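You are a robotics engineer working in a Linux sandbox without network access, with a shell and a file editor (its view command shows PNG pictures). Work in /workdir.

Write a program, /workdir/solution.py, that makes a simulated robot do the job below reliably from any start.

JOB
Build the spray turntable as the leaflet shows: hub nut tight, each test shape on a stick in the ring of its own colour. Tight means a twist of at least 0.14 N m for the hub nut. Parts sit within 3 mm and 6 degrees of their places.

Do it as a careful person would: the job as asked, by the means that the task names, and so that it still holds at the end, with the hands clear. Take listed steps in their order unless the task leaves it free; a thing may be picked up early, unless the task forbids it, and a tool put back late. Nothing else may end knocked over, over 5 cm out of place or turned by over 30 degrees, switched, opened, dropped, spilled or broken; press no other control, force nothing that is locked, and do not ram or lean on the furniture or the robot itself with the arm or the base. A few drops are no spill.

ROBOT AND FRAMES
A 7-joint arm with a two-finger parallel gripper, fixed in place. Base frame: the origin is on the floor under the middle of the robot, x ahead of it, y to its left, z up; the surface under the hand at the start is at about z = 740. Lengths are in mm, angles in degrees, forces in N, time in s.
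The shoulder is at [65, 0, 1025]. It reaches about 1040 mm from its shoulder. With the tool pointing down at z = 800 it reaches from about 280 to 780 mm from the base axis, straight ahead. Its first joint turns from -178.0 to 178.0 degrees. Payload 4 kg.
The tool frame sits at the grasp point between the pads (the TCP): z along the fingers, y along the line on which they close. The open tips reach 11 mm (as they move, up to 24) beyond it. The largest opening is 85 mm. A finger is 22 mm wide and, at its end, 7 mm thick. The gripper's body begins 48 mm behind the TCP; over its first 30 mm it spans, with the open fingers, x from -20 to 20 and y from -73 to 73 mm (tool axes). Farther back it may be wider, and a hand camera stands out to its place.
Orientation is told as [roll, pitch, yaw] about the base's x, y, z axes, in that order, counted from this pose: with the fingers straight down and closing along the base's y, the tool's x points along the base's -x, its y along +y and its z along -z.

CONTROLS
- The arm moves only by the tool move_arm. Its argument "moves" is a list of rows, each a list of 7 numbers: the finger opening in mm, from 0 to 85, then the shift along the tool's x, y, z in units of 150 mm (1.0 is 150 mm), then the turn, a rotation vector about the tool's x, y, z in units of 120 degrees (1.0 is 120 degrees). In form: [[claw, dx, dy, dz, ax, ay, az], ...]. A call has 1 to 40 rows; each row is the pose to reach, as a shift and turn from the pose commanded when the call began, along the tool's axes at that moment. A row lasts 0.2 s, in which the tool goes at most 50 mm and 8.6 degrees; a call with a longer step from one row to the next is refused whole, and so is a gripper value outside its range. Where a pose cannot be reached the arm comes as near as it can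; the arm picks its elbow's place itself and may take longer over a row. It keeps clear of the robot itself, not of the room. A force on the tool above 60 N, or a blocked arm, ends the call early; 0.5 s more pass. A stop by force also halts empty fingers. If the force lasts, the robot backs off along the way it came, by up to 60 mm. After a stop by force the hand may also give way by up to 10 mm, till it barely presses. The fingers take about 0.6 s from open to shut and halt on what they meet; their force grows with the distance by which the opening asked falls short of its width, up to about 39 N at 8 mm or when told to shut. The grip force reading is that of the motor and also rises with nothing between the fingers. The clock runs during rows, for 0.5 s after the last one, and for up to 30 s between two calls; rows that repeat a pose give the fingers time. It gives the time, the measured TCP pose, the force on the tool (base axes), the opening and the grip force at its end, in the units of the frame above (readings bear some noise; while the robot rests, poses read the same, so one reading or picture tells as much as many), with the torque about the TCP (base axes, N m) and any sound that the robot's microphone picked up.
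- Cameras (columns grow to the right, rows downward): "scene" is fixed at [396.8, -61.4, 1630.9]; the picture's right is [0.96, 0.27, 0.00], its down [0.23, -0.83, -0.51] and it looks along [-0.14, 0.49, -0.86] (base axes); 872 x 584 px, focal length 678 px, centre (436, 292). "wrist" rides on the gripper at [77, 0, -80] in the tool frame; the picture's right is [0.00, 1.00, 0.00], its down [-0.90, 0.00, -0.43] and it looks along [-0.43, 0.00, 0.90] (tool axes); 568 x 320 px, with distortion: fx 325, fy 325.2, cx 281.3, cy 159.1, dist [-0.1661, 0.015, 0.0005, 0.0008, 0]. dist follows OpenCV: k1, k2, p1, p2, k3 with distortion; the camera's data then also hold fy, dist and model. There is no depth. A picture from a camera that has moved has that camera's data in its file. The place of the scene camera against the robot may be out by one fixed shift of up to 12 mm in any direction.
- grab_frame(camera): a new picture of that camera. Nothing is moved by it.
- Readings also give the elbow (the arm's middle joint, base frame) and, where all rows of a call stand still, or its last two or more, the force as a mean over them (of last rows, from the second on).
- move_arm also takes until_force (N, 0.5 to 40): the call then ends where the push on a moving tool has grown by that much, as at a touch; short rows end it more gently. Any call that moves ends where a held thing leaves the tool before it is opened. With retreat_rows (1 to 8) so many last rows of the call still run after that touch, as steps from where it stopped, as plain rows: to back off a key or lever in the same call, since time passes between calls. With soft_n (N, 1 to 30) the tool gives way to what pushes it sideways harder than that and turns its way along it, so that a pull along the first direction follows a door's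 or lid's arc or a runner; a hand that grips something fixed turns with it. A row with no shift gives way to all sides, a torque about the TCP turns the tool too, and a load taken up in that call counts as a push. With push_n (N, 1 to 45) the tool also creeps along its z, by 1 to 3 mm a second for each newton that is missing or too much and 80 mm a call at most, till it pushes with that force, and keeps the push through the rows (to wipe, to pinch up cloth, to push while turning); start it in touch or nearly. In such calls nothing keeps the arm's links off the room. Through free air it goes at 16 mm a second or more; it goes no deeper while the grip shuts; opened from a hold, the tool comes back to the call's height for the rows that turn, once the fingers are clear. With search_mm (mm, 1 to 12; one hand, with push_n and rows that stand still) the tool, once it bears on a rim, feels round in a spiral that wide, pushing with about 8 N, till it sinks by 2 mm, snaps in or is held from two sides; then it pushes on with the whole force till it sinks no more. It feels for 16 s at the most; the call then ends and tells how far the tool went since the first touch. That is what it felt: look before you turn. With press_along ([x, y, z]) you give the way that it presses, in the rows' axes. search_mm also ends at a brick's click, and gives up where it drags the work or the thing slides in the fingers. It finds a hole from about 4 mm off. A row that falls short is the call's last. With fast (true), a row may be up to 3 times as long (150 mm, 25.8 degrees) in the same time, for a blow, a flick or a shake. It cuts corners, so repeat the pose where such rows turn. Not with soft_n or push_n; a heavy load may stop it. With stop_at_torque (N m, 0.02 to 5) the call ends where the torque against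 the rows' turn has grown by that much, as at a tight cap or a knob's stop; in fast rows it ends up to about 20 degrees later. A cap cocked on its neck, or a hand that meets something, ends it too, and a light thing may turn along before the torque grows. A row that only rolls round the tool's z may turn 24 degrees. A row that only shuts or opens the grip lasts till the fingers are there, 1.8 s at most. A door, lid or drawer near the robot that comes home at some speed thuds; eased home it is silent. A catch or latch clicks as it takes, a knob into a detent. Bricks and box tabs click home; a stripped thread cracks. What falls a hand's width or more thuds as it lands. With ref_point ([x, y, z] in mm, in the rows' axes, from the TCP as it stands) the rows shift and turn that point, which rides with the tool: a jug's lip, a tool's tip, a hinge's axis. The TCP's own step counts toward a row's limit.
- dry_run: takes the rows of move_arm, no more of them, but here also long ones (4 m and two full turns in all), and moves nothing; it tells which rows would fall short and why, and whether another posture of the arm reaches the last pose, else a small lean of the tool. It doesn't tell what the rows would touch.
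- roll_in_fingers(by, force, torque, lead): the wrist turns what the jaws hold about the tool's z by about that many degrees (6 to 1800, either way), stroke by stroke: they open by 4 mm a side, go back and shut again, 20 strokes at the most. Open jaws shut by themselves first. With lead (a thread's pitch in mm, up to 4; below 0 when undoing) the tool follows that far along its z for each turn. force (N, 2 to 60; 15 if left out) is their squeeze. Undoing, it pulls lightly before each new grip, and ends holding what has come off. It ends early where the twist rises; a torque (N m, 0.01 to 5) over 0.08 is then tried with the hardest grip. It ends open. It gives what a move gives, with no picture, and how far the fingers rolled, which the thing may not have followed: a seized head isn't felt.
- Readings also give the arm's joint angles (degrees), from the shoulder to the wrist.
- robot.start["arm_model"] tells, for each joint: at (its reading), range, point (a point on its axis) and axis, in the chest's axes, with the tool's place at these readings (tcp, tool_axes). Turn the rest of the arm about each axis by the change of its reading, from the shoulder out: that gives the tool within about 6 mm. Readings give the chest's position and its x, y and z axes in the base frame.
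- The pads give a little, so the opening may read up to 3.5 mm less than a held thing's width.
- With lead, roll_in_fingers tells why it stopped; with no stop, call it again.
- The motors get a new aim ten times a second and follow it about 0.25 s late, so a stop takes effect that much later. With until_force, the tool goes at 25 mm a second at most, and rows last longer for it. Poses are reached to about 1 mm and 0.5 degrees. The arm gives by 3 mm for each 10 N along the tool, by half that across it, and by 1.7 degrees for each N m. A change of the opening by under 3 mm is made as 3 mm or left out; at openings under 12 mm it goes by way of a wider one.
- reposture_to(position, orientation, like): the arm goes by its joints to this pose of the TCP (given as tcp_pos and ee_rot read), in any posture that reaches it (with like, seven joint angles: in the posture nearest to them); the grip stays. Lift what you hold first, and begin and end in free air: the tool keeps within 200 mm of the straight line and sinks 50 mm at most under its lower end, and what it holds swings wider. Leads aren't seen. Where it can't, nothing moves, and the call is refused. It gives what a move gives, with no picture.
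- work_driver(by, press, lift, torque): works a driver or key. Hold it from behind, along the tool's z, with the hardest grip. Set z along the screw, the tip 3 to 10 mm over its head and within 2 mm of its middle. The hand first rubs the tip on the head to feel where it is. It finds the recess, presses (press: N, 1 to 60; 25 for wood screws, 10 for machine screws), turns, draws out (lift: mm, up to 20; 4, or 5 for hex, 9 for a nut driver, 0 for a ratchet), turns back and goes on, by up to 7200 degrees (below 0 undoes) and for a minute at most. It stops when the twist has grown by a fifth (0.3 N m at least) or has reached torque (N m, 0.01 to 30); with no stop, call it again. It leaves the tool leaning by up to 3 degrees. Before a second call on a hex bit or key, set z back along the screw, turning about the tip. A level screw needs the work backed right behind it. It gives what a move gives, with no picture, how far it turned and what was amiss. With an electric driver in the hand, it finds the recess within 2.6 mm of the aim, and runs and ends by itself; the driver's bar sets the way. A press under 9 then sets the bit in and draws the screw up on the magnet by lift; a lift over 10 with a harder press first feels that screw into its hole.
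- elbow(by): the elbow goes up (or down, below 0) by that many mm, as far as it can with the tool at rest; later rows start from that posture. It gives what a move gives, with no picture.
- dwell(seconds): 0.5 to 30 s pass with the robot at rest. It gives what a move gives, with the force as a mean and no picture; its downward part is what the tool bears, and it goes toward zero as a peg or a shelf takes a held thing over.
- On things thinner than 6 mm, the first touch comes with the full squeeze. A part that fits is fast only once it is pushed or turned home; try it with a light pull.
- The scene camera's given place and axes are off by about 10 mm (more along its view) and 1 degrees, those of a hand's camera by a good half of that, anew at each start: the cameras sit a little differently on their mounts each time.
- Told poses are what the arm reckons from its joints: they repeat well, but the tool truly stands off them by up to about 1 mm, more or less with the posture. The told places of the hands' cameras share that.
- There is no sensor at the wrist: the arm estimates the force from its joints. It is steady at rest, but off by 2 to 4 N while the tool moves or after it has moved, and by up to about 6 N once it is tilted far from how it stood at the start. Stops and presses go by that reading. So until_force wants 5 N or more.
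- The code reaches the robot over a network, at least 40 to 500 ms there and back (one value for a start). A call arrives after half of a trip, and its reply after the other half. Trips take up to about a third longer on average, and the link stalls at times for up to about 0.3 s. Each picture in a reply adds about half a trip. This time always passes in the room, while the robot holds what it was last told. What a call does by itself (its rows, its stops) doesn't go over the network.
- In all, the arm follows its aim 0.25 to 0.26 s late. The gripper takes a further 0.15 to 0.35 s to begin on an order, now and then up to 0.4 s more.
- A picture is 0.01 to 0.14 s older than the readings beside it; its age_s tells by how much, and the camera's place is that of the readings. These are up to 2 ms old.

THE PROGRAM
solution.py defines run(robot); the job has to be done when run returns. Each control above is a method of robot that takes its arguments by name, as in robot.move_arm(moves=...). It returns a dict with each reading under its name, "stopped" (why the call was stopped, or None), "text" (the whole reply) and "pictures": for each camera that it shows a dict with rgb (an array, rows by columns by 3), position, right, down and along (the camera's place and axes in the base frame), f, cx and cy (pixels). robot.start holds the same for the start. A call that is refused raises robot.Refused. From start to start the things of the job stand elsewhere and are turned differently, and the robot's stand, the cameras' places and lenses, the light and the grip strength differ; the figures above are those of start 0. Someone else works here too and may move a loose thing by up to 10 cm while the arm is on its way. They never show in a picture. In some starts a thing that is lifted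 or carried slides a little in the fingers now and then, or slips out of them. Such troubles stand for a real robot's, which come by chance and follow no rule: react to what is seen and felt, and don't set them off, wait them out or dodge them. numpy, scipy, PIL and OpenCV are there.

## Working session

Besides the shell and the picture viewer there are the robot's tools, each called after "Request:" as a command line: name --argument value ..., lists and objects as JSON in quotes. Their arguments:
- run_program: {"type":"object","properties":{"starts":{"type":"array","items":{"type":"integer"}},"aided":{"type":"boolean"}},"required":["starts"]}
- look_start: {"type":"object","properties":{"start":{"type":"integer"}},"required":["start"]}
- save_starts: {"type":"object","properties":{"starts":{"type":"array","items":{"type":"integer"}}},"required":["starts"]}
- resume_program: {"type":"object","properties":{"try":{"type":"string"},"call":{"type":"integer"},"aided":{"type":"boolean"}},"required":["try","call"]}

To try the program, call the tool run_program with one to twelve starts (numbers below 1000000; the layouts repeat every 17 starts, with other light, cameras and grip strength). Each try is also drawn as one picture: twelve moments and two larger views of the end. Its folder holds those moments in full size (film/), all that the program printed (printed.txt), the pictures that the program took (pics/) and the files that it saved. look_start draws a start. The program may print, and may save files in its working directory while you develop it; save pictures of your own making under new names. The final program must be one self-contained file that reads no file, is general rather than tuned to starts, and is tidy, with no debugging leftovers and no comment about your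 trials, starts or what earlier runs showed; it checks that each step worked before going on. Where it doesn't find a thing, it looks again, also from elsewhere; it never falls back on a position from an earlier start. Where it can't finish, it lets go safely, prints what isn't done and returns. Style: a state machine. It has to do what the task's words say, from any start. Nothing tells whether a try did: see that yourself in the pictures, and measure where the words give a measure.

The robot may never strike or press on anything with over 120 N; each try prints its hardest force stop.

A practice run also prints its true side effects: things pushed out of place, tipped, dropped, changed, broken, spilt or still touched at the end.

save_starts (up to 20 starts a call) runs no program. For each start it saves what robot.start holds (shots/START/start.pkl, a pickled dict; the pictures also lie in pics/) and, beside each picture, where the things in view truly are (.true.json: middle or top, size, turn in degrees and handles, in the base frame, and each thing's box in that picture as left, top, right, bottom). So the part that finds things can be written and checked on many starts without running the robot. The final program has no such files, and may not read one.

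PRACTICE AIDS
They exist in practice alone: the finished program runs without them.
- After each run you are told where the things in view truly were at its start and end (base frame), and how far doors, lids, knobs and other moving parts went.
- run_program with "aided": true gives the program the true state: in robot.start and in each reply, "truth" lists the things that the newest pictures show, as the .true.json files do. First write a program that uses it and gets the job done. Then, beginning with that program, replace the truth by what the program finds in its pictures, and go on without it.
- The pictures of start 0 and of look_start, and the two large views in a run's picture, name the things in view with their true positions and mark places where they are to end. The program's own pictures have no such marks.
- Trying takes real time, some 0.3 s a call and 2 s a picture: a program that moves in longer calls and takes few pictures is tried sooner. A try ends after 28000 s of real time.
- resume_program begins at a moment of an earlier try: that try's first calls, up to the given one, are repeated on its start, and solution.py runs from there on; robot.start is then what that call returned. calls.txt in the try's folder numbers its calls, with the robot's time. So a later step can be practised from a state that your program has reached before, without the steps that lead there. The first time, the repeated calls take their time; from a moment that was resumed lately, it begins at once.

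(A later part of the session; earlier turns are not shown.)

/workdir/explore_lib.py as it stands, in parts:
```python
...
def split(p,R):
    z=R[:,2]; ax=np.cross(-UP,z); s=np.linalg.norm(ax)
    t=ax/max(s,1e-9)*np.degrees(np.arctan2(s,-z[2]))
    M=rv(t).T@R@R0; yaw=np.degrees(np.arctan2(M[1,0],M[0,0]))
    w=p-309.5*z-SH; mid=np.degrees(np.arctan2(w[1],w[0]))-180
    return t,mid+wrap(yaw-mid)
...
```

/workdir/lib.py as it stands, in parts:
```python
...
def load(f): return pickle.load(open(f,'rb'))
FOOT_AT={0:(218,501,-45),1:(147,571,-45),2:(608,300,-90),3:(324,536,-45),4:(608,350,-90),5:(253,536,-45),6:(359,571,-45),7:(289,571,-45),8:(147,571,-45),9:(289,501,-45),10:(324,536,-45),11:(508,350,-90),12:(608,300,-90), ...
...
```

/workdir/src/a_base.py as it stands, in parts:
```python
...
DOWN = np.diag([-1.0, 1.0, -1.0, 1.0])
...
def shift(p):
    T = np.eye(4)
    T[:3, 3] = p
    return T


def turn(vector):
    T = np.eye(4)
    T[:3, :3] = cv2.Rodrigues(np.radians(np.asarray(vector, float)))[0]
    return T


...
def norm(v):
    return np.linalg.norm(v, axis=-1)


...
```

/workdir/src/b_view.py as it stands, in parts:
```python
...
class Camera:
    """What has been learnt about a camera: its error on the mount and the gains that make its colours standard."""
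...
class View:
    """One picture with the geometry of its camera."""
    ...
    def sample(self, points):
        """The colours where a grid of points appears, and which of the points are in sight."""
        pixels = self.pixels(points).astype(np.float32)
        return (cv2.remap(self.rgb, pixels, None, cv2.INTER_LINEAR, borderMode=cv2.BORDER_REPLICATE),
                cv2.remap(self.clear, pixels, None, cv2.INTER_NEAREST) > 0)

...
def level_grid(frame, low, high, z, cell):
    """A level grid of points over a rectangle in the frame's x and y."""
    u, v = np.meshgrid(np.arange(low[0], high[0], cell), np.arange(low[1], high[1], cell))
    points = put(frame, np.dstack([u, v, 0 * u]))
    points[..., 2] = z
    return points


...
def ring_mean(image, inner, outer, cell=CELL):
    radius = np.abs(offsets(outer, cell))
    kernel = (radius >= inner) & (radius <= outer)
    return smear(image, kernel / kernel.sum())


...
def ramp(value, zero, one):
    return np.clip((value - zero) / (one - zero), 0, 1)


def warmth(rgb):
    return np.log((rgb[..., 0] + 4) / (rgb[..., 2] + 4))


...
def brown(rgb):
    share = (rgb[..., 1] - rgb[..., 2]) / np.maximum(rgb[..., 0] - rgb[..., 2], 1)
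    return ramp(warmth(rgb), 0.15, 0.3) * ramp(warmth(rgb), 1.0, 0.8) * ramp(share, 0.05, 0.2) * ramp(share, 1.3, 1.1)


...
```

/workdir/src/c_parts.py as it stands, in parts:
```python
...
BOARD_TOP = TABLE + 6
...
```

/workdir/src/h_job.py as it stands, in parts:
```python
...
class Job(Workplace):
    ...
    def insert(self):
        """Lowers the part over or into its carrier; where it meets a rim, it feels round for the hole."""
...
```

```bash
cd /workdir && cat src/h_job.py
```

```text
# ---------------------------------------------------------------- the job

TWIST, PITCH = 0.26, 1.25


class Job(Workplace):
    """The state machine. Each state is a method that returns the next state; Trouble leads to recover."""
    MOST_TRIES = 12
    SURVEY = [(u, 100) for u in (-390, -130, 130, 390)] + [(u, -70) for u in (390, 130, -130, -390)]

    def __init__(self, robot):
        super().__init__(robot)
        self.part = self.plan = self.views = None
        self.seating = self.nut_tight = False
        self.surveys = self.troubles = 0

    def run(self):
        state = self.orient
        state = dev_resume(self, state)  #DEV
        while state:
            dev_state(self, state)  #DEV
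            try:
                state = state()
            except (Trouble, self.robot.Refused) as trouble:
                print(f"{self.part.name if self.part else 'Start'}: {trouble}")
                dev_log('TROUBLE', trouble)  #DEV
                self.troubles += 1
                state = None if state == self.finish else self.recover if self.troubles < 30 else self.finish
        missing = [part.name for part in self.parts if not part.done]
        print("Not done: " + ", ".join(missing) if missing else "The turntable is built.")

    # ---- finding things

    def orient(self):
        """Finds the board with the scene camera, moving the arm aside if it is in the way."""
        view = self.snap(self.scene)
        foot = find_foot(view)
        if foot is None:
            aside = turn((40 if bearing_of(spot(self.arm.aim)) < 60 else -70) * Z) @ raised(self.arm.aim, 1100)
            self.arm.follow(between(self.arm.aim, raised(self.arm.aim, 1100)) + between(raised(self.arm.aim, 1100), aside))
            raise Trouble("the foot is not in sight")
        self.board = board_frame([view], foot)
        return self.survey

    def survey(self):
        """Views the foot from all sides and the table from above; these views also calibrate the wrist camera."""
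        views = self.look_down(0, 0, 400)
        foot = find_foot(views[0]) if views else None
        require(foot is not None, "the wrist camera does not see the foot")
        self.board = moved_to(self.board, foot) @ shift(-10 * Y)
        learn_colours(views[0], self.board)
        views[0].refresh()
        out = bearing_of(foot - SHOULDER)
        for azimuth, lean, distance in ((0, 25, 300), (80, 25, 230), (80, -10, 280), (-80, -10, 280), (-80, 25, 230)):
            poses = [view_pose(foot + 8 * Z, heading(out + azimuth, lean - less), distance, out + azimuth - 180) for less in (0, 10, 20)]
            if self.go(poses, 10) is not None:
                views.append(self.snap())
        above = [view for place in self.SURVEY for view in self.look_down(*place)]
        self.foot.pose = calibrate(views + views_on(above, foot, 6), shift(foot))
        for view in views + above:
            view.refresh()
        self.board = fit(BOARD, above, board_frame(above, spot(self.foot.pose)), (10, 10, 0, 0, 0, 4), (15, 8, 4, 3))
        require(min(agreement(FOOT, views, self.foot.pose), agreement(BOARD, above, self.board)) > 0.55, "the views do not agree")
        self.leaflet = find_leaflet(above, self.board)
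        self.take_stock(above + views[:1])
        return self.choose

    def take_stock(self, views):
        """Looks for every part that is not yet in its place, and for what else stands about."""
        loose = [part for part in dict.fromkeys([self.platter] + self.parts) if not part.done]
        holes = [self.board @ hole for hole in RACK_HOLES]
        for part in loose:
            part.pose = None
        for part in reversed(loose):
            if part.kind is STICK:
                self.find_in_rack(part, views, holes)
        for part in loose:
            if part.pose is None:
                self.find(part, views)
        for view in views:
            view.hide([])
        self.clutter = find_clutter(views, self.board, self.fixed_solids() + [s for part in self.parts for s in part.solids()])
        dev_stock(self, views)  #DEV

    def find_in_rack(self, stick, views, holes):
        """Takes the last of the holes that shows a stick, so that a stray one is left for the next step."""
        self.mask(views, stick, TABLE)
        while holes and stick.pose is None:
            near = views_on(views, spot(holes[-1]) + 40 * Z)
            pose = fit(STICK, near, holes.pop(), (2, 2, 0, 2, 2, 0), (3, 2))
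            stick.pose = pose if agreement(STICK, near, pose) > 0.55 else None

    def find(self, part, views):
        """Looks for a part on the board and the table and, once it has been moved, on the turntable too."""
        self.mask(views, part, TABLE)
        found = candidates(part.kind, views, BOARD_TOP)
        if part.moved:
            level = self.platter.pose[2, 3] + 14 if self.platter.done else BOARD_TOP + 12
            self.mask(views, part, level + 5)
            found += candidates(part.kind, views, level)
            part.pose = self.seat(part)
            found.append(candidate(part.kind, views, self.guesses(part)))
        part.pose = best_of(found)

    def find_carrier(self, views):
        """Finds the turntable again, in case someone has moved it."""
        carrier, before = self.carrier(), self.carrier().pose
        if carrier is self.platter:
            pose = best_of(candidates(PLATTER, views, before[2, 3]))
        else:
            places = [moved_to(before, place) for place in map(find_foot, views) if place is not None]
            fits = [fit(FOOT, views_on(views, spot(T)), T, (20, 20, 0, 0, 0, 0), (18, 12, 8, 4, 2)) for T in [before] + places]
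            pose = best_of([(agreement(FOOT, views_on(views, spot(T)), T), T) for T in fits])
        if pose is not None:
            carrier.pose = pose
            self.carry_along(before)

    def search(self):
        """Looks over the table again, each time from other places."""
        spread, forward = ((1, 0), (1.35, 45), (0.8, -55))[self.surveys % 3]
        self.surveys += 1
        self.arm.grip(85)
        views = [view for u, v in self.SURVEY for view in self.look_down(spread * u, v + forward)]
        require(views, "the camera cannot get over the table")
        self.find_carrier(views)
        for colour in RINGS:
            for part in (self.shapes[colour], self.sticks[colour]):
                if part.done and (part.kind is not STICK or not self.shapes[colour].done):
                    self.mask(views, part)
                    part.done = agreement(part.kind, views_on(views, part.middle()), part.pose) > 0.4
                    dev_log('  still', part.name, agreement(part.kind, views_on(views, part.middle()), part.pose))  #DEV
        self.take_stock(views)
        return self.choose

    def choose(self):
        """Takes up the first step of the leaflet that is not done."""
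        self.part = next((part for part in self.parts if not part.done), None)
        if self.part is None:
            return self.review
        if self.part.tries >= self.MOST_TRIES:
            return self.finish
        self.part.tries += 1
        return self.search if self.part.pose is None else self.examine

    def examine(self):
        """Measures the part from close by, and for a shape the stick that is to carry it."""
        part = self.part
        if not part.kind.round and not self.on_carrier(part):
            stick = self.sticks[part.colour]
            stick.done = self.measure(stick, self.look_round(stick.middle() + 15 * Z), self.guesses(stick), (3, 3, 0.3, 4, 4, 0))
            if not stick.done:
                return self.search
        self.views = self.look_round(part.middle(), 260 if part is self.platter else 190, part)
        if not self.measure(part, self.views, self.guesses(part), (8, 8, 8, 10, 10, 10)):
            return self.search
        part.pose = levelled(part.kind, part.pose)
        part.done = self.on_carrier(part) and self.is_seated(part)
        return self.choose if part.done else self.plan_step

    # ---- moving a part

    def staging_poses(self, part):
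        """Sets of poses on a free spot of the board: upright and facing the robot as it will when seated, just upright,
        rolled part of the way and let go a little above the board if need be, or else as the part lies now."""
        place, seat = self.free_spot(part), self.seat(part)
        facing = turn((bearing_of(seat[:2, 0]) + bearing_of(place - SHOULDER) - bearing_of(spot(seat) - SHOULDER)) * Z)
        yield [rested(part.kind, yaw @ facing, place, BOARD_TOP) for yaw in YAWS[-4:] + YAWS[:5]]
        yield [rested(part.kind, yaw, place, BOARD_TOP) for yaw in YAWS]
        for roll, drop in ((53, 0), (57, 8), (57, 16), (105, 0)):
            if roll < tilt_of(part.pose) - 25:
                yield [rested(part.kind, yaw @ turn(side * roll * X), place, BOARD_TOP + drop) for yaw in YAWS for side in (1, -1)]
        yield [rested(part.kind, yaw @ part.pose, place, BOARD_TOP) for yaw in YAWS]

    def plan_step(self):
        """Plans to seat the part or, if no grasp allows that, to put it on the board in a better pose first."""
        part, kind = self.part, self.part.kind
        reliefs = [self.relief(margin, part, kind is PLATTER) for margin in (8, 3)]
        there = self.relief(3, part)
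        seats = [self.seat(part) @ shift(2.5 * Z * (kind is WASHER)) @ yaw for yaw in (YAWS if kind.round else YAWS[:1])]
        for goals in chain([seats], self.staging_poses(part)):
            self.seating = goals is seats
            choices = grasps(kind, part.pose, self.seating, part.failed)
            for here in reliefs:
                self.plan = plan_move(kind, part.pose, choices, goals, self.rise(), here, there)
                if self.plan:
                    dev_plan(self)  #DEV
                    return self.pick
        raise Trouble("no grasp reaches it")

    def rise(self):
        return 12 + self.part.kind.entry * self.seating

    def pick(self):
        """Hovers, sees that the part is still there, grips it and lifts it."""
        part, grip, arm = self.part, self.plan.grip, self.arm
        arm.grip(grip.width + PLAY)
        require(self.go([backed(part.pose @ inv(self.plan.held))]) is not None, "there is no way to it")
        if not self.measure(part, self.views + [self.snap()], freedom=(2, 2, 2, 3, 3, 3), least=0.4):
            return self.search
        part.pose, part.moved = levelled(part.kind, part.pose), True
        require(arm.feel(part.pose @ inv(self.plan.held), force=12) < 2, "the fingers met something")
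        width = arm.grip(grip.width - 12)
        dev_log('  width', width)  #DEV
        require(-4.5 < width - grip.width < 2, "the fingers did not get hold of it")
        self.load, self.held = part, self.centred(inv(arm.tool) @ part.pose)
        if self.seating and self.on_carrier(part) and not part.kind.round:
            return self.straighten
        if self.seating and part is self.nut and self.is_at(part, shift(4 * Z) @ self.seat(part), 6, 6):
            return self.tighten
        require(arm.line(shift((13 + part.kind.entry if self.on_carrier(part) else 25) * Z) @ arm.aim, 12), "it could not be lifted")
        return self.carry

    def centred(self, held):
        """The pose in the hand once the pads have squared and centred the part."""
        across = self.plan.held[1, :3]
        hold = put(held, self.plan.grip.hold)
        return shift(hold * (1, 0, 1)) @ swing(held[:3, :3] @ across, Y) @ shift(-hold) @ held

    def carry(self):
        """Takes the part to just above its goal, and sees that it is still held and that its carrier has not been moved."""
        arm, carrier = self.arm, self.carrier()
        require(self.go([shift(self.rise() * Z) @ self.plan.goal @ inv(self.held)]) is not None, "there is no way to its place")
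        require(abs(arm.width - self.plan.grip.width) < 4, "it has left the fingers")
        view, self.part.pose, source = self.snap(), arm.tool @ self.held, self.part.pose
        dev_hand(self, view)  #DEV
        self.mask([view], carrier)
        self.part.pose = source
        in_sight = len(Match(view, carrier.pose, carrier.kind, 3.0).weights) > 30
        dev_log('  carrier %.2f' % agreement(carrier.kind, [view], carrier.pose), len(Match(view, carrier.pose, carrier.kind, 3.0).weights))  #DEV
        require(not (self.seating and in_sight) or agreement(carrier.kind, [view], carrier.pose) > 0.35, "the turntable has moved")
        return self.insert if self.seating else self.set_down

    def set_down(self):
        self.arm.feel(self.plan.goal @ inv(self.held), 3)
        self.let_go()
        return self.choose

    def insert(self):
        """Lowers the part over or into its carrier; where it meets a rim, it feels round for the hole."""
        part, arm, goal = self.part, self.arm, self.plan.goal
        if not part.kind.round:
            goal = moved_to(goal, put(self.sticks[part.colour].pose, SHAPE_ON_STICK * Z))
        end = goal @ shift((7 if part is self.nut else 1 if part.colour else 0) * Z) @ inv(self.held)
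        axis = goal[:3, 2]
        arm.line(shift(axis * (axis @ (spot(arm.aim) - spot(end)))) @ end)
        for offset in np.vstack([0 * Z, circle(1.2, count=6), circle(2.4, count=10)]):
            if offset.any():
                arm.follow([shift(4 * axis) @ arm.aim, shift(offset + (left + 4) * axis) @ end], free=False)
            left = arm.feel(shift(offset) @ end, 3)
            dev_log('  insert', offset, 'left %.1f' % left, arm.reply['wrist_force'], spot(arm.tool) - spot(shift(offset) @ end))  #DEV
            if left < (2.5 if part is self.nut else 7):
                return self.after_insert()
        raise Trouble("it does not go in")

    def after_insert(self):
        part = self.part
        if part.kind.round:
            return {NUT: self.tighten, STICK: self.turn_platter}.get(part.kind, self.release)
        tail_downhill = self.overhang(part.colour) @ self.plan.goal[:3, 0] < -3.5
        return self.straighten if tail_downhill else self.balance

    def tighten(self):
        """Screws the nut down a turn at a time, following it with the hand, until the twist has been reached twice."""
        arm, nut = self.arm, self.nut
        place, lowest = spot(arm.aim), spot(self.seat(nut) @ inv(self.held))[2]
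        self.load, stops = None, 0
        for _ in range(12):
            arm.take(self.robot.roll_in_fingers(by=360, force=20, torque=TWIST, lead=PITCH))
            dev_log('  roll', arm.reply['stopped'], arm.reply.get('fingers rolled'), spot(arm.tool) - place, arm.width, arm.reply.get('sound'))  #DEV
            stops = stops + 1 if "torque" in (arm.reply["stopped"] or "") else 0
            turns = arm.reply.get("fingers rolled", 0) / 360
            arm.restart()
            arm.grip(self.plan.grip.width + 8)
            if stops == 2:
                break
            place = flat(place) + max(lowest, place[2] - PITCH * turns) * Z
            arm.line(moved_to(swing(arm.aim[:3, 2], -Z) @ arm.aim, place), free=False)
        self.nut_tight = stops == 2
        nut.pose = self.seat(nut)
        arm.line(backed(arm.aim))
        return self.inspect

    def wanted_yaw(self):
        """The platter's turn as in the leaflet, or the nearest one at which the hand can serve every ring."""
        for extra in sorted(range(-45, 46, 3), key=abs):
            yaw = bearing_of(self.board[:2, 0]) + extra
            rings = [put(shift(spot(self.foot.pose)) @ turn(yaw * Z), ring + 137 * Z) for ring in RINGS.values()]
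            if all(reachable(shift(p) @ turn((bearing_of(p - SHOULDER) - 180) * Z) @ DOWN) for p in rings):
                return yaw
        return bearing_of(self.platter.pose[:2, 0])

    def turn_platter(self):
        """With the first stick as a crank, turns the platter to where it is wanted."""
        arm, axis = self.arm, shift(spot(self.foot.pose))
        angle = wrap(self.wanted_yaw() - bearing_of(self.platter.pose[:2, 0]))
        if abs(angle) > 3 and not any(stick.done for stick in self.sticks.values()):
            stick = spot(arm.aim @ self.held)
            turns = [axis @ turn(a * Z) @ inv(axis) for a in np.linspace(0, angle, int(abs(angle) / 6) + 2)]
            poses = [shift(put(T, stick) - stick + 1.5 * Z) @ arm.aim for T in turns]
            if all(reachable(T) for T in poses):
                require(arm.follow(poses + [shift(-1.5 * Z) @ poses[-1]], free=False), "the platter does not turn")
                self.platter.pose = turns[-1] @ self.platter.pose
        return self.settle

    def settle(self):
        """A stick sits loosely, so it is set against the side of its hole that the shape will overhang."""
        arm, aside = self.arm, 0.35 * self.overhang(self.part.colour)
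        arm.follow([shift(k * aside) @ arm.aim for k in (0.5, 1, 1)] + [shift(aside - 1.4 * Z) @ arm.aim], free=False)
        return self.release

    def straighten(self):
        """Rocks a shape past upright, which drives the foot of its stick against the overhung side of the hole."""
        part, arm = self.part, self.arm
        way, end = unit(self.overhang(part.colour)), shift(Z) @ self.plan.goal @ inv(self.held)
        back = turn_about(spot(self.seat(self.sticks[part.colour])), 8.5 * np.cross(way, Z))
        arm.follow([T for leg in pairwise([arm.aim, end, back @ end, shift(way) @ end]) for T in between(*leg, 1.5)], free=False)
        return self.balance

    def balance(self):
        """A shape is heavier at its tail, so it is set down forward on its pin and nose first."""
        arm = self.arm
        nose, side = self.plan.goal[:3, :2].T
        dipped = shift(1.1 * nose) @ turn_about(put(arm.aim @ self.held, 11.6 * Z), 2.5 * side) @ arm.aim
        arm.follow([shift(-depth * Z) @ dipped for depth in (0, 0.6, 1.6, 2.6, 2.6)], free=False)
        return self.release

    def let_go(self):
        """Opens in two steps, so as not to jolt the part, and draws the hand back."""
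        arm = self.arm
        self.load.pose, self.load = arm.tool @ self.held, None
        width = arm.width
        arm.grip(width + 4.5)
        arm.grip(width + PLAY + 2)
        arm.line(backed(arm.aim, 10), 5)
        arm.line(backed(arm.aim, STANDOFF - 10))

    def release(self):
        self.let_go()
        return self.inspect

    # ---- checking

    def is_seated(self, part):
        """Whether a part sits well; the more tries it has cost, the more of the allowed 3 mm and 6 degrees it may use."""
        if part.kind in (BEARING, WASHER):
            return self.is_at(part, self.seat(part), 2.8, 10)
        patience = min(part.tries, 6) / 6
        return self.is_at(part, self.seat(part), 2.0 + 0.8 * patience, 4.0 + 1.5 * patience) and (part is not self.nut or self.nut_tight)

    def check(self, parts):
        """Measures the carrier and these parts on it, and notes which of them are done. Tells whether all were seen."""
        self.arm.grip(85)
        top = put(self.foot.pose, (90 if not parts[0].kind.round else 20 if parts[0] is self.bearing else 60) * Z)
        views = self.look_round(top, 220 if parts[0] is self.bearing else 250)
        all_seen = parts[0] is self.platter or self.measure_carrier(views)
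        for part in parts:
            seen = self.measure(part, views, self.guesses(part), least=0.45)
            part.done = seen and self.is_seated(part)
            all_seen &= seen
            dev_log('  seat', part.name, part.done, part.middle() - put(self.seat(part), part.kind.middle), turn_of(inv(self.seat(part)) @ part.pose))  #DEV
        return all_seen

    def inspect(self):
        """Checks the part just seated; after a shape, the other shapes too."""
        return self.choose if self.check([self.part] + [shape for shape in self.shapes.values() if shape.done]) else self.search

    def review(self):
        """Sees that the shapes still stand after a while."""
        self.robot.dwell(seconds=20)
        self.check(list(self.shapes.values()))
        return self.finish if all(part.done for part in self.parts) else self.choose

    def recover(self):
        """Frees the hand, putting what it holds back where it came from, and takes stock anew."""
        arm, load, self.load = self.arm, self.load, None
        arm.restart()
        if self.clutter is None:
            return self.orient
        if self.plan and self.part and self.part.pose is not None:
            self.part.failed.append(self.part.pose @ inv(self.plan.held))
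        if load and abs(arm.width - self.plan.grip.width) < 4:
            self.load, end = load, load.pose @ inv(self.held)
            over_goal = norm(flat(spot(arm.aim @ self.held) - spot(self.plan.goal))) < 15
            arm.line(shift(max(15, over_goal * ((self.plan.goal @ inv(self.held))[2, 3] + self.rise() - arm.aim[2, 3])) * Z) @ arm.aim)
            if self.go([shift(25 * Z) @ end]) is not None:
                arm.feel(end, 3)
            self.let_go()
        else:
            arm.grip(arm.width + PLAY)
            arm.line(backed(arm.aim, 25))
        self.plan = None
        return self.search

    def finish(self):
        """Leaves the hand open and well above the work."""
        if self.board is not None:
            self.go([raised(self.arm.aim, z) for z in (1020, 980, 940)])
        self.arm.grip(85)
        return None


def run(robot):
    Job(robot).run()
```

```bash
cd /workdir && cat dev.py drops.py story.py lib.py sv.py rs.py /tmp/ed.py
```

```text
import pickle as _pickle, time as _time, traceback as _tb
np.set_printoptions(precision=1, suppress=True, linewidth=200)
_D = dict(truth=[], n=0, views=[], t0=_time.time())
_NAMES = {'thrust bearing': 'thrust bearing', 'platter': 'platter', 'washer': 'washer', 'hub nut': 'hub nut', 'foot': 'turntable foot'}
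def dev_log(*a):
    with open('log.txt', 'a') as f: print(*a, file=f)
def dev_state(job, state):
    dev_log('[%.0f] %s %s  (view %d)' % (job.arm.reply['t'], state.__name__.upper(), job.part.name if job.part else '', _D['n']))
    _D['job'] = job
    if '_DROPS' in globals(): _DROPS(job, state.__name__)
    if state.__name__ in ('choose', 'search', 'carry', 'insert'):
        with open('states.pkl', 'ab') as f: _pickle.dump((_D['calls'], state.__name__, dev_pack(job)), f)
_KINDS = dict(foot=FOOT, bearing=BEARING, platter=PLATTER, washer=WASHER, nut=NUT, stick=STICK, **SHAPES)
def dev_pack(job):
    import zlib
    idx = lambda p: None if p is None else job.parts.index(p)
    plain = {k: v for k, v in vars(job).items() if v is None or isinstance(v, (bool, int, float, np.ndarray))}
    plain['clutter'] = None if job.clutter is None else np.int16(job.clutter)
    d = dict(plain=plain, parts=[{k: v for k, v in vars(p).items() if k != 'kind'} for p in job.parts + [job.foot]], part=idx(job.part), load=idx(job.load),
             cam=(job.wrist.error, job.wrist.gains), arm=(job.arm.aim, job.arm.doubt, job.arm.opening),
             plan=None if job.plan is None or job.part is None or not any(g is job.plan.grip for g in job.part.kind.grips) else ([g is job.plan.grip for g in job.part.kind.grips].index(True), job.plan.held, job.plan.goal))
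    return zlib.compress(_pickle.dumps(d))
def dev_unpack(job, blob):
    import zlib
    d = _pickle.loads(zlib.decompress(blob)); vars(job).update(d['plain']); job.clutter = np.float64(job.clutter)
    for p, v in zip(job.parts + [job.foot], d['parts']): vars(p).update(v)
    job.part, job.load = (None if d[k] is None else job.parts[d[k]] for k in ('part', 'load'))
    job.wrist.error, job.wrist.gains = d['cam']
    if d['arm']: job.arm.aim, job.arm.doubt, job.arm.opening = d['arm']
    if d['plan']: job.plan = Plan(job.part.kind.grips[d['plan'][0]], *d['plan'][1:])
class _Counted:
    def __init__(s, robot): s._r = robot; s.start = robot.start; s.Refused = robot.Refused; _D['calls'] = 0
    def __getattr__(s, name):
        def call(**k):
            if name == 'move_arm' and _D.pop('drop', None):
                rows = k['moves']; cut = _D['rng'].integers(1, max(2, len(rows) - 2)); w = rows[0][0]
                rows = [[min(85., w + 24) if i >= cut - 1 else w] + r[1:] for i, r in enumerate(rows[:cut + 3])]
                s._r.move_arm(moves=rows); r = s._r.move_arm(moves=[[w] + [0.] * 6] * 4); _D['calls'] += 2
                dev_log('  DROP at row', cut, 'of', len(k['moves']), r['tcp_pos'])
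                return dict(r, stopped='the held thing left the tool')
            r = getattr(s._r, name)(**k); _D['calls'] += 1
            if 'joint angles' in r:
                with open('joints.txt', 'a') as f: print(_D['calls'], name, *r['joint angles'], file=f)
            if r.get('sound') or 'sound' in r.get('text', ''): dev_log('  sound', [l for l in r['text'].split('\n') if 'sound' in l])
            return r
        return call
def dev_view(view, reply):
    view.index = _D['n']; _D['n'] += 1; view.truth = reply.get('truth')
    with open('views.pkl', 'ab') as f:
        _pickle.dump(dict(cam=view.camera.name, pic={k: v for k, v in reply['pictures'][view.camera.name].items() if k != 'rgb'}, png=cv2.imencode('.png', view.raw)[1], tool=view.tool, width=view.width, truth=view.truth, error=view.camera.error, gains=view.camera.gains), f)
def _truth(part, view, pose):
    if not view.truth: return ''
    name = _NAMES.get(part.name, 'holding stick' if part.kind is STICK else 'test shape'); c = put(pose, part.kind.middle)
    ts = [t for t in view.truth if t['name'] == name]
    if not ts: return 'no truth'
    t = min(ts, key=lambda t: norm(np.array(t['centre']) - c))
    return 'err %s tilt %s yaw %s' % (c - t['centre'], t['tilt'], t['yaw'])
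def dev_measure(job, part, views, pose, scores):
    dev_log('  measure', part.name, put(pose, part.kind.middle), 'tilt %.1f yaw %.1f' % (tilt_of(pose), bearing_of(pose[:2, 0])), ' '.join('%.2f' % s for s in scores), _truth(part, views[-1], pose))
    with open('fits.pkl', 'ab') as f: _pickle.dump(('measure', part.name, [v.index for v in views], pose), f)
def dev_hand(job, view):
    kind = job.load.kind; T = view.tool @ job.held
    ray = unit(put(T, kind.middle) - spot(view.pose)); y = view.tool[:3,1]; up = unit(np.cross(y, ray))
    P = fit(kind, [view], T, (6, 0.3, 0.7, 0, 0, 3*(kind is PLATTER)), (16, 10, 6, 3, 2, 2), np.c_[up, y, ray])
    dev_log('  hand sag %.1f ag %.2f>%.2f w %.1f' % ((put(P, kind.middle) - put(T, kind.middle)) @ up, agreement(kind, [view], T), agreement(kind, [view], P), view.width), _truth(job.load, view, T), 'mine %.0f' % tilt_of(T))
    with open('fits.pkl', 'ab') as f: _pickle.dump(('held', job.load.name, [view.index], T), f)
    with open('fits.pkl', 'ab') as f: _pickle.dump(('hand', job.load.name, [view.index], P), f)
def dev_plan(job):
    p = job.plan; a, b = job.part.pose @ inv(p.held), p.goal @ inv(p.held)
    dev_log('  plan', 'seat' if job.seating else 'stage %s tilt %.0f' % (spot(p.goal), tilt_of(p.goal)), 'w', p.grip.width, 'lean %.0f > %.0f' % (180 - tilt_of(a), 180 - tilt_of(b)), 'hold', put(p.held, p.grip.hold) - (tip_reach(p.grip.width) - 8) * Z)
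def dev_stock(job, views):
    dev_log('  stock', 'cam', job.wrist.error, 'foot', spot(job.foot.pose), 'leaflet', None if job.leaflet is None else spot(inv(job.board) @ job.leaflet), 'missing', [p.name for p in job.parts if p.pose is None])
    G = level_grid(job.board, (-750, -250), (750, 400), 0, 2)
    cv2.imwrite('relief.png', np.uint8(np.clip((job.relief(3).under(G.reshape(-1, 3)).reshape(G.shape[:2]) - 740) * 2.5, 0, 255))[::-1])
_run = run
def run(robot):
    try:
        _run(_Counted(robot))
    except Exception:
        dev_log(_tb.format_exc()); print(_tb.format_exc()[-600:])
    dev_log('real %.0f s' % (_time.time() - _D['t0']))
def dev_resume(job, state):
    if '_RESUME' not in globals(): return state
    dev_unpack(job, _RESUME[1]); return getattr(job, _RESUME[0])

def _DROPS(job, state):
    if 'rng' not in _D: _D['rng'] = np.random.default_rng(int(abs(job.robot.start['tcp_pos'][0] * 10)) + _SEED); _D['dropped'] = set()
    p = job.part
    if state == 'carry' and p.name not in _D['dropped'] and job.seating and _WHICH(p):
        _D['dropped'].add(p.name); _D['drop'] = True
    if state == 'choose':
        job.troubles = 0
        for p in job.parts:
            if not p.done and p.tries >= 6:
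                dev_log('GAVE UP', p.name); job.parts = [q for q in job.parts if q is not p and not (p.kind is STICK and q is job.shapes[p.colour])]
                if p.pose is not None: job.clutter = np.vstack([job.clutter, put(p.pose, p.kind.bulk)])
                if p is job.platter: job.parts = []
                job.part = None
_SEED = 0
_WHICH = lambda p: True
"""story.py RUN NAME : compact history of one part after its drop"""
import sys,re
L=open(f'/workdir/runs/{sys.argv[1]}/log.txt').read().split('\n'); key=sys.argv[2]; on=False; out=[]
for l in L:
    m=re.match(r'\[(\d+)\] (\w+) (.*?) +\(view (\d+)\)',l)
    if m:
        on=key in m[3] and (m[2]!='CHOOSE')
        if on and m[2] in('SEARCH','EXAMINE'): out.append('\n%s@%s'%(m[2][:3],m[4]))
        elif on and m[2] in('INSERT','SET_DOWN','TIGHTEN','STRAIGHTEN'): out.append(m[2][:3])
        continue
    if not on or not l.strip(): continue
    l=l.strip()
    if l.startswith('measure'):
        if 'platter' in l and key!='platter' or 'measure foot' in l: continue
        l=re.sub(r'measure \D+?(?=\[)','',l); l=re.sub(r' yaw \S+','',l)
    elif l.startswith('stock'): l='miss'+str(key in l.split('missing')[1])
    elif l.startswith(('carrier','still','sound','STOP stopped','roll')): continue
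    elif l.startswith('TROUBLE the arm'): continue
    elif l.startswith('hand'): l=l.split(' w ')[0]
    elif l.startswith('insert'): l='left'+l.split('left')[1].split('[')[0]
    out.append(re.sub(r' +',' ',l))
print(' | '.join(out))
import glob,pickle,json,sys,time
exec(compile(''.join(open(f).read() for f in sorted(glob.glob('/workdir/src/[a-y]_*.py'))),'main','exec'))
np.set_printoptions(precision=2,suppress=True,linewidth=200)
def load(f): return pickle.load(open(f,'rb'))
FOOT_AT={0:(218,501,-45),1:(147,571,-45),2:(608,300,-90),3:(324,536,-45),4:(608,350,-90),5:(253,536,-45),6:(359,571,-45),7:(289,571,-45),8:(147,571,-45),9:(289,501,-45),10:(324,536,-45),11:(508,350,-90),12:(608,300,-90),13:(324,536,-45),14:(253,536,-45),15:(253,536,-45),16:(182,536,-45)}
def truth0(s): return json.load(open(f'/workdir/shots/{s}/pics/000_scene.true.json'))['things']
def session(s,run=None):
    f=sorted(glob.glob(f'/workdir/runs/{run or "*"}_start{s}/log.pkl'))[0 if run is None else -1]; L=load(f); cams={n:Camera(n) for n in('scene','wrist')}
    for l in L:
        l['pic']['rgb']=cv2.imdecode(l['pic']['rgb'],1); l['view']=View(cams[l['cam']],l['pic'],l['tool'],l['width'])
    return L,cams
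def mont(out,ims,cols,scale=1):
    ims=[np.clip(i,0,255).astype(np.uint8) for i in ims]; ims=[np.dstack([i]*3) if i.ndim==2 else i for i in ims]
    ims=[cv2.resize(i,None,fx=scale,fy=scale,interpolation=cv2.INTER_CUBIC if scale>1 else cv2.INTER_AREA) for i in ims]
    h=max(i.shape[0] for i in ims);w=max(i.shape[1] for i in ims); M=np.zeros(((len(ims)+cols-1)//cols*h,cols*w,3),np.uint8)
    for k,i in enumerate(ims): M[k//cols*h:k//cols*h+i.shape[0],k%cols*w:k%cols*w+i.shape[1]]=i
    cv2.imwrite(out,M[...,::-1])
def prep(s,run='016'):
    L,c=session(s,run); hi=[l['view'] for l in L if l['tag']=='high'][0]; board=board_frame([hi],find_foot(hi)); learn_colours(hi,board)
    for l in L: l['view'].refresh()
    cal=[l['view'] for l in L if l['tag'] in('cal','high','survey')]; foot=calibrate(cal,shift(spot(board)))
    for l in L: l['view'].refresh()
    return L,c,board,foot,cal
def draw(view,T,kind,zoom=3,half=50,reach=2.5):
    c=view.pixels(put(T,kind.points.mean(0))); o=np.round(c-half); M=np.float32([[zoom,0,-o[0]*zoom],[0,zoom,-o[1]*zoom]])
    im=cv2.warpAffine(np.clip(view.rgb,0,255),M,(int(2*half*zoom),)*2,flags=cv2.INTER_CUBIC).clip(0,255).astype(np.uint8).copy()
    if reach:
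      for ch,pts,px,n in outline(view,T,kind,3):
        for p in px: cv2.circle(im,tuple(np.int32(np.round((p-o)*zoom))),1,(255,0,255),-1)
    return im
def stream(f):
    out=[]
    with open(f,'rb') as h:
        while True:
            try: out.append(pickle.load(h))
            except EOFError: return out
def runviews(run,idx=None):
    R=stream(f'/workdir/runs/{run}/views.pkl'); cam=Camera('wrist',R[-1]['error'],R[-1]['gains']); V={}
    for i,r in enumerate(R):
        if idx is None or i in idx:
            V[i]=View(cam if r['cam']=='wrist' else Camera('scene'),dict(r['pic'],rgb=cv2.imdecode(r['png'],1)),r['tool'],r['width']); V[i].truth=r['truth']
    return V
KINDS={'foot':FOOT,'thrust bearing':BEARING,'platter':PLATTER,'washer':WASHER,'hub nut':NUT,**{f'{c} shape':SHAPES[c] for c in RINGS},**{f'stick for the {c} ring':STICK for c in RINGS}}
"""sv.py run i j k.. : shows views with the outlines fitted in them"""
from lib import *
import os
run=sys.argv[1]; idx=[]
for a in sys.argv[2:]:
    idx+=list(range(int(a.split('-')[0]),int(a.split('-')[-1])+1))
V=runviews(run,idx); F=stream(f'runs/{run}/fits.pkl') if os.path.exists(f'runs/{run}/fits.pkl') else []; ims=[]
for i in idx:
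    v=V[i]; im=np.clip(v.rgb,0,255).astype(np.uint8).copy()
    for what,name,ii,T in F:
        if i in ii and what!='held':
            for ch,pts,px,n in outline(v,T,KINDS[name],5):
                for p in np.int32(np.round(px)): cv2.circle(im,tuple(p),1,(255,0,255),-1)
    cv2.putText(im,str(i),(5,22),0,0.7,(255,255,0),2); ims.append(im)
mont('v/a.png',ims,min(len(ims),2 if len(ims)<5 else 3),1 if len(ims)<5 else 0.75)
"""rs.py RUN [CALL [extra.py]] : lists resumable states, or builds solution.py to resume at one"""
import sys,pickle,os,zlib
def stream(f):
    with open(f,'rb') as h:
        while True:
            try: yield pickle.load(h)
            except EOFError: return
S=list(stream(f'runs/{sys.argv[1]}/states.pkl'))
if len(sys.argv)==2:
    print(' '.join('%d:%s/%s'%(c,n[:3],pickle.loads(zlib.decompress(b))['part']) for c,n,b in S))
else:
    c,n,b=[s for s in S if s[0]==int(sys.argv[2])][-1]
    open('/tmp/resume.py','w').write('\n_RESUME=%r\n'%((n,b),)+(open(sys.argv[3]).read() if len(sys.argv)>3 else ''))
    os.system('./build.sh /tmp/resume.py')
def sub(p,old,new,count=1):
    s=open(p).read(); assert old in s,(p,old); open(p,'w').write(s.replace(old,new,count))
def block(p,start,end,new):
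    s=open(p).read(); i=s.index(start); j=s.index(end,i) if end else len(s); open(p,'w').write(s[:i]+new+s[j:])
A,B,C,D,E,F,G,H=['/workdir/src/'+n+'.py' for n in 'a_base b_view c_parts d_fit e_world f_find g_cell h_job'.split()]
```

```bash
cd /workdir && head -20 runs/030_start10/log.txt; python sv.py 030_start10 0-3
```

```text
[0] ORIENT   (view 0)
[0] SURVEY   (view 1)
TROUBLE the wrist camera does not see the foot
[7] RECOVER   (view 2)
[7] ORIENT   (view 2)
[7] SURVEY   (view 3)
TROUBLE the wrist camera does not see the foot
[9] RECOVER   (view 4)
[9] ORIENT   (view 4)
[9] SURVEY   (view 5)
TROUBLE the wrist camera does not see the foot
[12] RECOVER   (view 6)
[12] ORIENT   (view 6)
[12] SURVEY   (view 7)
TROUBLE the wrist camera does not see the foot
[14] RECOVER   (view 8)
[14] ORIENT   (view 8)
[14] SURVEY   (view 9)
TROUBLE the wrist camera does not see the foot
[16] RECOVER   (view 10)
```

View /workdir/v/a.png

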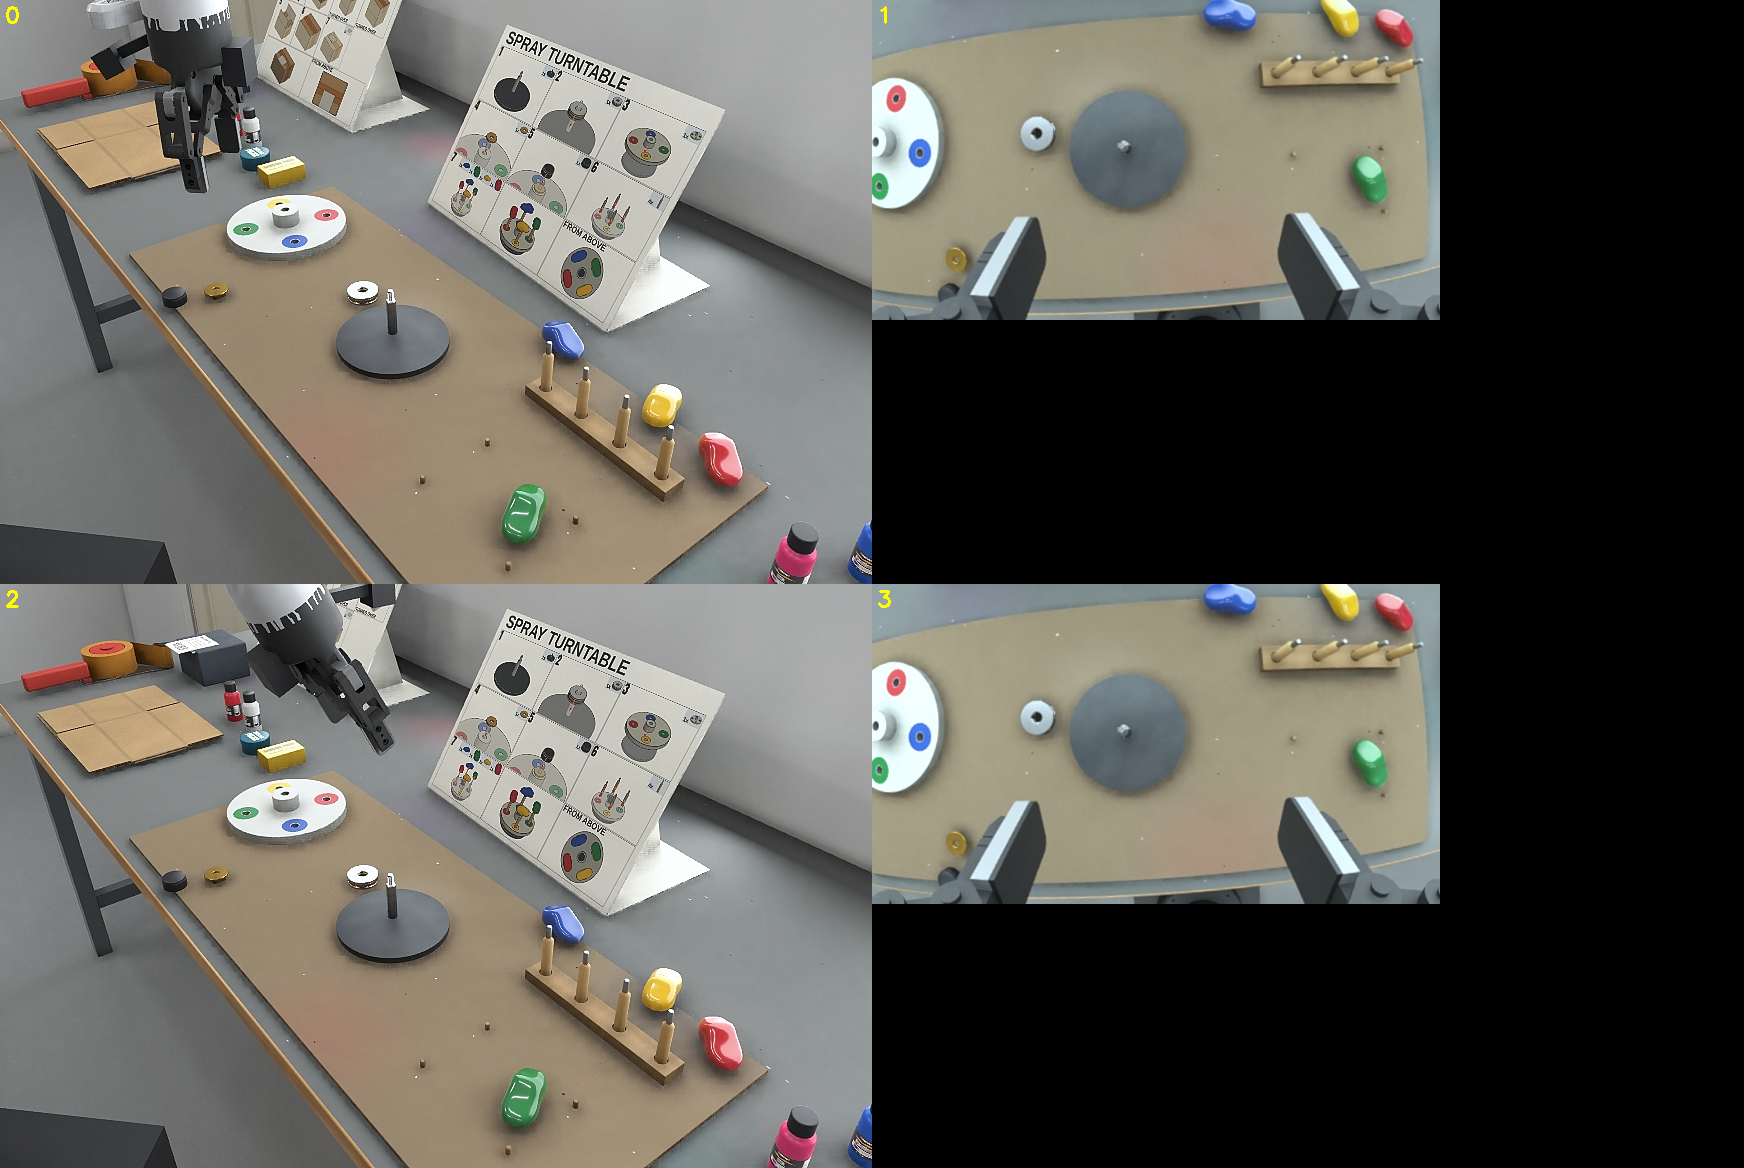

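```bash
cd /workdir && cat > /tmp/t.py <<'E'
import sys; sys.path.insert(0,'/workdir')
from lib import *
import os
def terms(view):
    cell = 5
    points = level_grid(np.eye(4), (-900, -900), (1300, 1300), BOARD_TOP + 6, cell)
    rgb, seen = view.sample(points)
    wood, light = brown(rgb) * seen, rgb.mean(-1)
    around = ring_mean(wood, 82, 125, cell)
    surround = ring_mean(wood * light, 82, 125, cell) / (around + 1e-3)
    ratio=ring_mean(light, 15, 60, cell) / (surround + 1)
    inner=ring_mean(seen * (1 - wood), 15, 60, cell)
    return points,around,ratio,inner
for r in sorted(glob.glob('runs/0[23]*_start*')):
    if not os.path.exists(r+'/views.pkl') or r[5:8] in('027','028','029'): continue
    s=int(r.split('start')[1]); f=np.array(FOOT_AT[s%17][:2])
    with open(r+'/views.pkl','rb') as h: R=[pickle.load(h) for _ in range(2)]
    out=[]
    for q in R:
        v=View(Camera(q['cam']),dict(q['pic'],rgb=cv2.imdecode(q['png'],1)),q['tool'],q['width'])
        p,a,ra,inn=terms(v); d=norm(p[...,:2]-f); sc=a*inn*(d<30); k=np.unravel_index(sc.argmax(),sc.shape)
        other=(a*inn*ramp(ra,1.1,0.95)*(d>100)).max()
        out.append('%s a %.2f ratio %.2f in %.2f other %.2f'%(q['cam'],a[k],ra[k],inn[k],other))
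    print(r,*out)
E
python /tmp/t.py
```

```text
runs/020_start0 scene a 0.98 ratio 0.74 in 1.00 other 0.34 wrist a 0.80 ratio 0.70 in 1.00 other 0.32
runs/020_start3 scene a 0.92 ratio 0.76 in 1.00 other 0.50 wrist a 0.94 ratio 0.71 in 1.00 other 0.38
runs/023_start0 wrist a 0.22 ratio 1.52 in 0.32 other 0.32 wrist a 0.45 ratio 1.24 in 0.87 other 0.25
runs/024_start0 wrist a 0.33 ratio 1.20 in 0.96 other 0.31 wrist a 0.43 ratio 1.24 in 0.82 other 0.45
runs/026_start0 scene a 0.98 ratio 0.74 in 1.00 other 0.34 wrist a 0.80 ratio 0.70 in 1.00 other 0.32
runs/026_start1 scene a 1.00 ratio 0.83 in 1.00 other 0.35 wrist a 1.00 ratio 0.72 in 1.00 other 0.33
runs/026_start11 scene a 0.97 ratio 0.73 in 1.00 other 0.39 wrist a 0.97 ratio 0.71 in 1.00 other 0.22
runs/026_start2 scene a 0.98 ratio 0.73 in 1.00 other 0.36 wrist a 1.00 ratio 0.70 in 1.00 other 0.30
runs/026_start6 scene a 1.00 ratio 0.78 in 1.00 other 0.41 wrist a 1.00 ratio 0.70 in 1.00 other 0.23
runs/026_start9 scene a 0.96 ratio 0.72 in 0.99 other 0.42 wrist a 1.00 ratio 0.73 in 1.00 other 0.24
runs/030_start1 scene a 1.00 ratio 0.83 in 1.00 other 0.35 wrist a 1.00 ratio 0.72 in 1.00 other 0.33
runs/030_start10 scene a 0.89 ratio 0.84 in 1.00 other 0.36 wrist a 0.34 ratio 0.74 in 1.00 other 0.27
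runs/030_start12 scene a 0.94 ratio 0.81 in 1.00 other 0.45 wrist a 0.67 ratio 0.71 in 1.00 other 0.39
runs/030_start3 scene a 0.92 ratio 0.76 in 1.00 other 0.50 wrist a 0.94 ratio 0.71 in 1.00 other 0.38
runs/030_start4 scene a 1.00 ratio 0.75 in 1.00 other 0.48 wrist a 1.00 ratio 0.70 in 1.00 other 0.27
runs/030_start5 scene a 0.95 ratio 0.83 in 0.99 other 0.43 wrist a 0.99 ratio 0.73 in 1.00 other 0.20
runs/030_start7 scene a 0.98 ratio 0.76 in 1.00 other 0.42 wrist a 0.97 ratio 0.72 in 1.00 other 0.25
runs/030_start8 scene a 0.98 ratio 0.72 in 1.00 other 0.37 wrist a 0.98 ratio 0.69 in 1.00 other 0.21
```

```bash
cd /workdir && ls shots | wc -l; cat > /tmp/t.py <<'E'
import sys; sys.path.insert(0,'/workdir')
from lib import *
import os
for s in sorted(map(int,os.listdir('shots'))):
    st=load(f'shots/{s}/start.pkl'); f=FOOT_AT[s%17]; board=shift((f[0],f[1],746))@turn(f[2]*Z)@shift(-10*Y)
    tool=shift(st['tcp_pos'])@DOWN; out=[]
    for n in('scene','wrist'):
        v=View(Camera(n),st['pictures'][n],tool,85)
        rgb,seen=v.sample(level_grid(board,(-400,-160),(400,150),746,6))
        w=np.median(rgb[seen],0) if seen.sum()>300 else np.zeros(3)+1
        m=np.median(v.rgb.reshape(-1,3),0)
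        lg=np.log(v.rgb.reshape(-1,3)+4); ch=np.median(lg-lg.mean(1,keepdims=True),0); ww=w/np.exp(ch)
        out.append('%s wood %s warm %.2f share %.2f | cast %s warm %.2f share %.2f'%(n[0],np.int32(w),warmth(w),(w[1]-w[2])/(w[0]-w[2]+1e-3),ch,warmth(ww),(ww[1]-ww[2])/(ww[0]-ww[2]+1e-3)))
    print(s,out[0],'  ',out[1].split('|')[0])
E
python /tmp/t.py
```

```text
34
0 s wood [148 129 107] warm 0.32 share 0.54 | cast [-0.  0.  0.] warm 0.32 share 0.53    w wood [149 135 113] warm 0.27 share 0.61 
1 s wood [204 179 138] warm 0.38 share 0.63 | cast [ 0.03  0.03 -0.06] warm 0.29 share 0.53    w wood [197 166 127] warm 0.42 share 0.55 
2 s wood [140 124 101] warm 0.31 share 0.60 | cast [-0.01  0.01  0.  ] warm 0.33 share 0.54    w wood [143 125  99] warm 0.35 share 0.61 
3 s wood [169 146 118] warm 0.35 share 0.54 | cast [ 0.01  0.01 -0.02] warm 0.31 share 0.52    w wood [151 131 106] warm 0.34 share 0.55 
4 s wood [141 116  86] warm 0.48 share 0.55 | cast [ 0.06  0.02 -0.08] warm 0.35 share 0.51    w wood [147 117  85] warm 0.52 share 0.51 
5 s wood [151 129 101] warm 0.39 share 0.56 | cast [ 0.03  0.01 -0.04] warm 0.32 share 0.53    w wood [145 120  92] warm 0.44 share 0.54 
6 s wood [146 127  99] warm 0.38 share 0.58 | cast [ 0.02  0.02 -0.04] warm 0.33 share 0.52    w wood [142 120  94] warm 0.40 share 0.55 
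7 s wood [161 141 110] warm 0.37 share 0.60 | cast [ 0.01  0.02 -0.04] warm 0.32 share 0.52    w wood [158 142 112] warm 0.33 share 0.65 
8 s wood [138 111  84] warm 0.48 share 0.49 | cast [ 0.07  0.01 -0.07] warm 0.35 share 0.51    w wood [125 101  75] warm 0.49 share 0.52 
9 s wood [159 132 102] warm 0.43 share 0.52 | cast [ 0.05  0.01 -0.06] warm 0.33 share 0.50    w wood [127 110  86] warm 0.38 share 0.59 
10 s wood [154 136 113] warm 0.30 share 0.58 | cast [-0.    0.01 -0.  ] warm 0.30 share 0.54    w wood [154 147 124] warm 0.21 share 0.76 
11 s wood [148 124  96] warm 0.41 share 0.53 | cast [ 0.04  0.01 -0.04] warm 0.34 share 0.53    w wood [157 132 102] warm 0.41 share 0.54 
12 s wood [127 110  93] warm 0.30 share 0.48 | cast [0. 0. 0.] warm 0.30 share 0.48    w wood [138 123 106] warm 0.25 share 0.53 
13 s wood [153 127  94] warm 0.47 share 0.57 | cast [ 0.06  0.02 -0.08] warm 0.33 share 0.55    w wood [149 135 106] warm 0.32 share 0.68 
14 s wood [126 115  97] warm 0.25 share 0.60 | cast [-0.04  0.01  0.03] warm 0.32 share 0.51    w wood [116 104  85] warm 0.29 share 0.60 
15 s wood [171 147 117] warm 0.36 share 0.56 | cast [ 0.02  0.01 -0.03] warm 0.32 share 0.53    w wood [165 148 117] warm 0.33 share 0.64 
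16 s wood [138 132 107] warm 0.24 share 0.83 | cast [-0.06  0.04  0.02] warm 0.32 share 0.54    w wood [155 135 104] warm 0.39 share 0.61 
17 s wood [178 158 133] warm 0.28 share 0.55 | cast [ 0.    0.01 -0.  ] warm 0.28 share 0.52    w wood [151 134 112] warm 0.29 share 0.57 
18 s wood [158 142 113] warm 0.33 share 0.66 | cast [ 0.    0.02 -0.02] warm 0.31 share 0.55    w wood [166 151 122] warm 0.30 share 0.65 
19 s wood [152 129 106] warm 0.35 share 0.51 | cast [ 0.02  0.   -0.02] warm 0.31 share 0.53    w wood [137 123 105] warm 0.26 share 0.57 
20 s wood [152 138 116] warm 0.26 share 0.59 | cast [-0.02  0.    0.02] warm 0.31 share 0.55    w wood [156 135 111] warm 0.32 share 0.53 
21 s wood [127 112  93] warm 0.30 share 0.55 | cast [-0.01  0.01  0.  ] warm 0.31 share 0.49    w wood [126 106  84] warm 0.39 share 0.52 
22 s wood [164 144 108] warm 0.41 share 0.63 | cast [ 0.03  0.03 -0.05] warm 0.33 share 0.55    w wood [157 129  93] warm 0.51 share 0.57 
23 s wood [181 156 127] warm 0.34 share 0.53 | cast [ 0.03  0.01 -0.03] warm 0.29 share 0.51    w wood [188 162 135] warm 0.32 share 0.52 
24 s wood [157 129 103] warm 0.41 share 0.49 | cast [ 0.04  0.01 -0.04] warm 0.32 share 0.49    w wood [147 128 103] warm 0.34 share 0.56 
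25 s wood [161 143 115] warm 0.32 share 0.61 | cast [ 0.    0.02 -0.02] warm 0.30 share 0.53    w wood [152 141 113] warm 0.29 share 0.71 
26 s wood [146 133 108] warm 0.29 share 0.68 | cast [-0.03  0.03  0.  ] warm 0.32 share 0.52    w wood [143 129 103] warm 0.32 share 0.66 
27 s wood [163 141 110] warm 0.38 share 0.59 | cast [ 0.03  0.02 -0.05] warm 0.31 share 0.54    w wood [170 150 120] warm 0.34 share 0.60 
28 s wood [167 144 115] warm 0.37 share 0.57 | cast [ 0.03  0.01 -0.04] warm 0.30 share 0.55    w wood [156 141 114] warm 0.30 share 0.65 
29 s wood [154 129  98] warm 0.44 share 0.56 | cast [ 0.06  0.02 -0.08] warm 0.30 share 0.51    w wood [143 131 104] warm 0.30 share 0.69 
30 s wood [179 148 115] warm 0.43 share 0.51 | cast [ 0.06  0.   -0.06] warm 0.32 share 0.54    w wood [145 124 100] warm 0.36 share 0.53 
31 s wood [154 140 119] warm 0.25 share 0.59 | cast [-0.03  0.01  0.03] warm 0.30 share 0.53    w wood [158 132 108] warm 0.37 share 0.48 
32 s wood [161 140 112] warm 0.35 share 0.57 | cast [ 0.03  0.01 -0.03] warm 0.30 share 0.55    w wood [132 115  91] warm 0.37 share 0.59 
33 s wood [166 143 112] warm 0.38 share 0.58 | cast [ 0.03  0.01 -0.04] warm 0.32 share 0.55    w wood [176 149 115] warm 0.41 share 0.55 
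```

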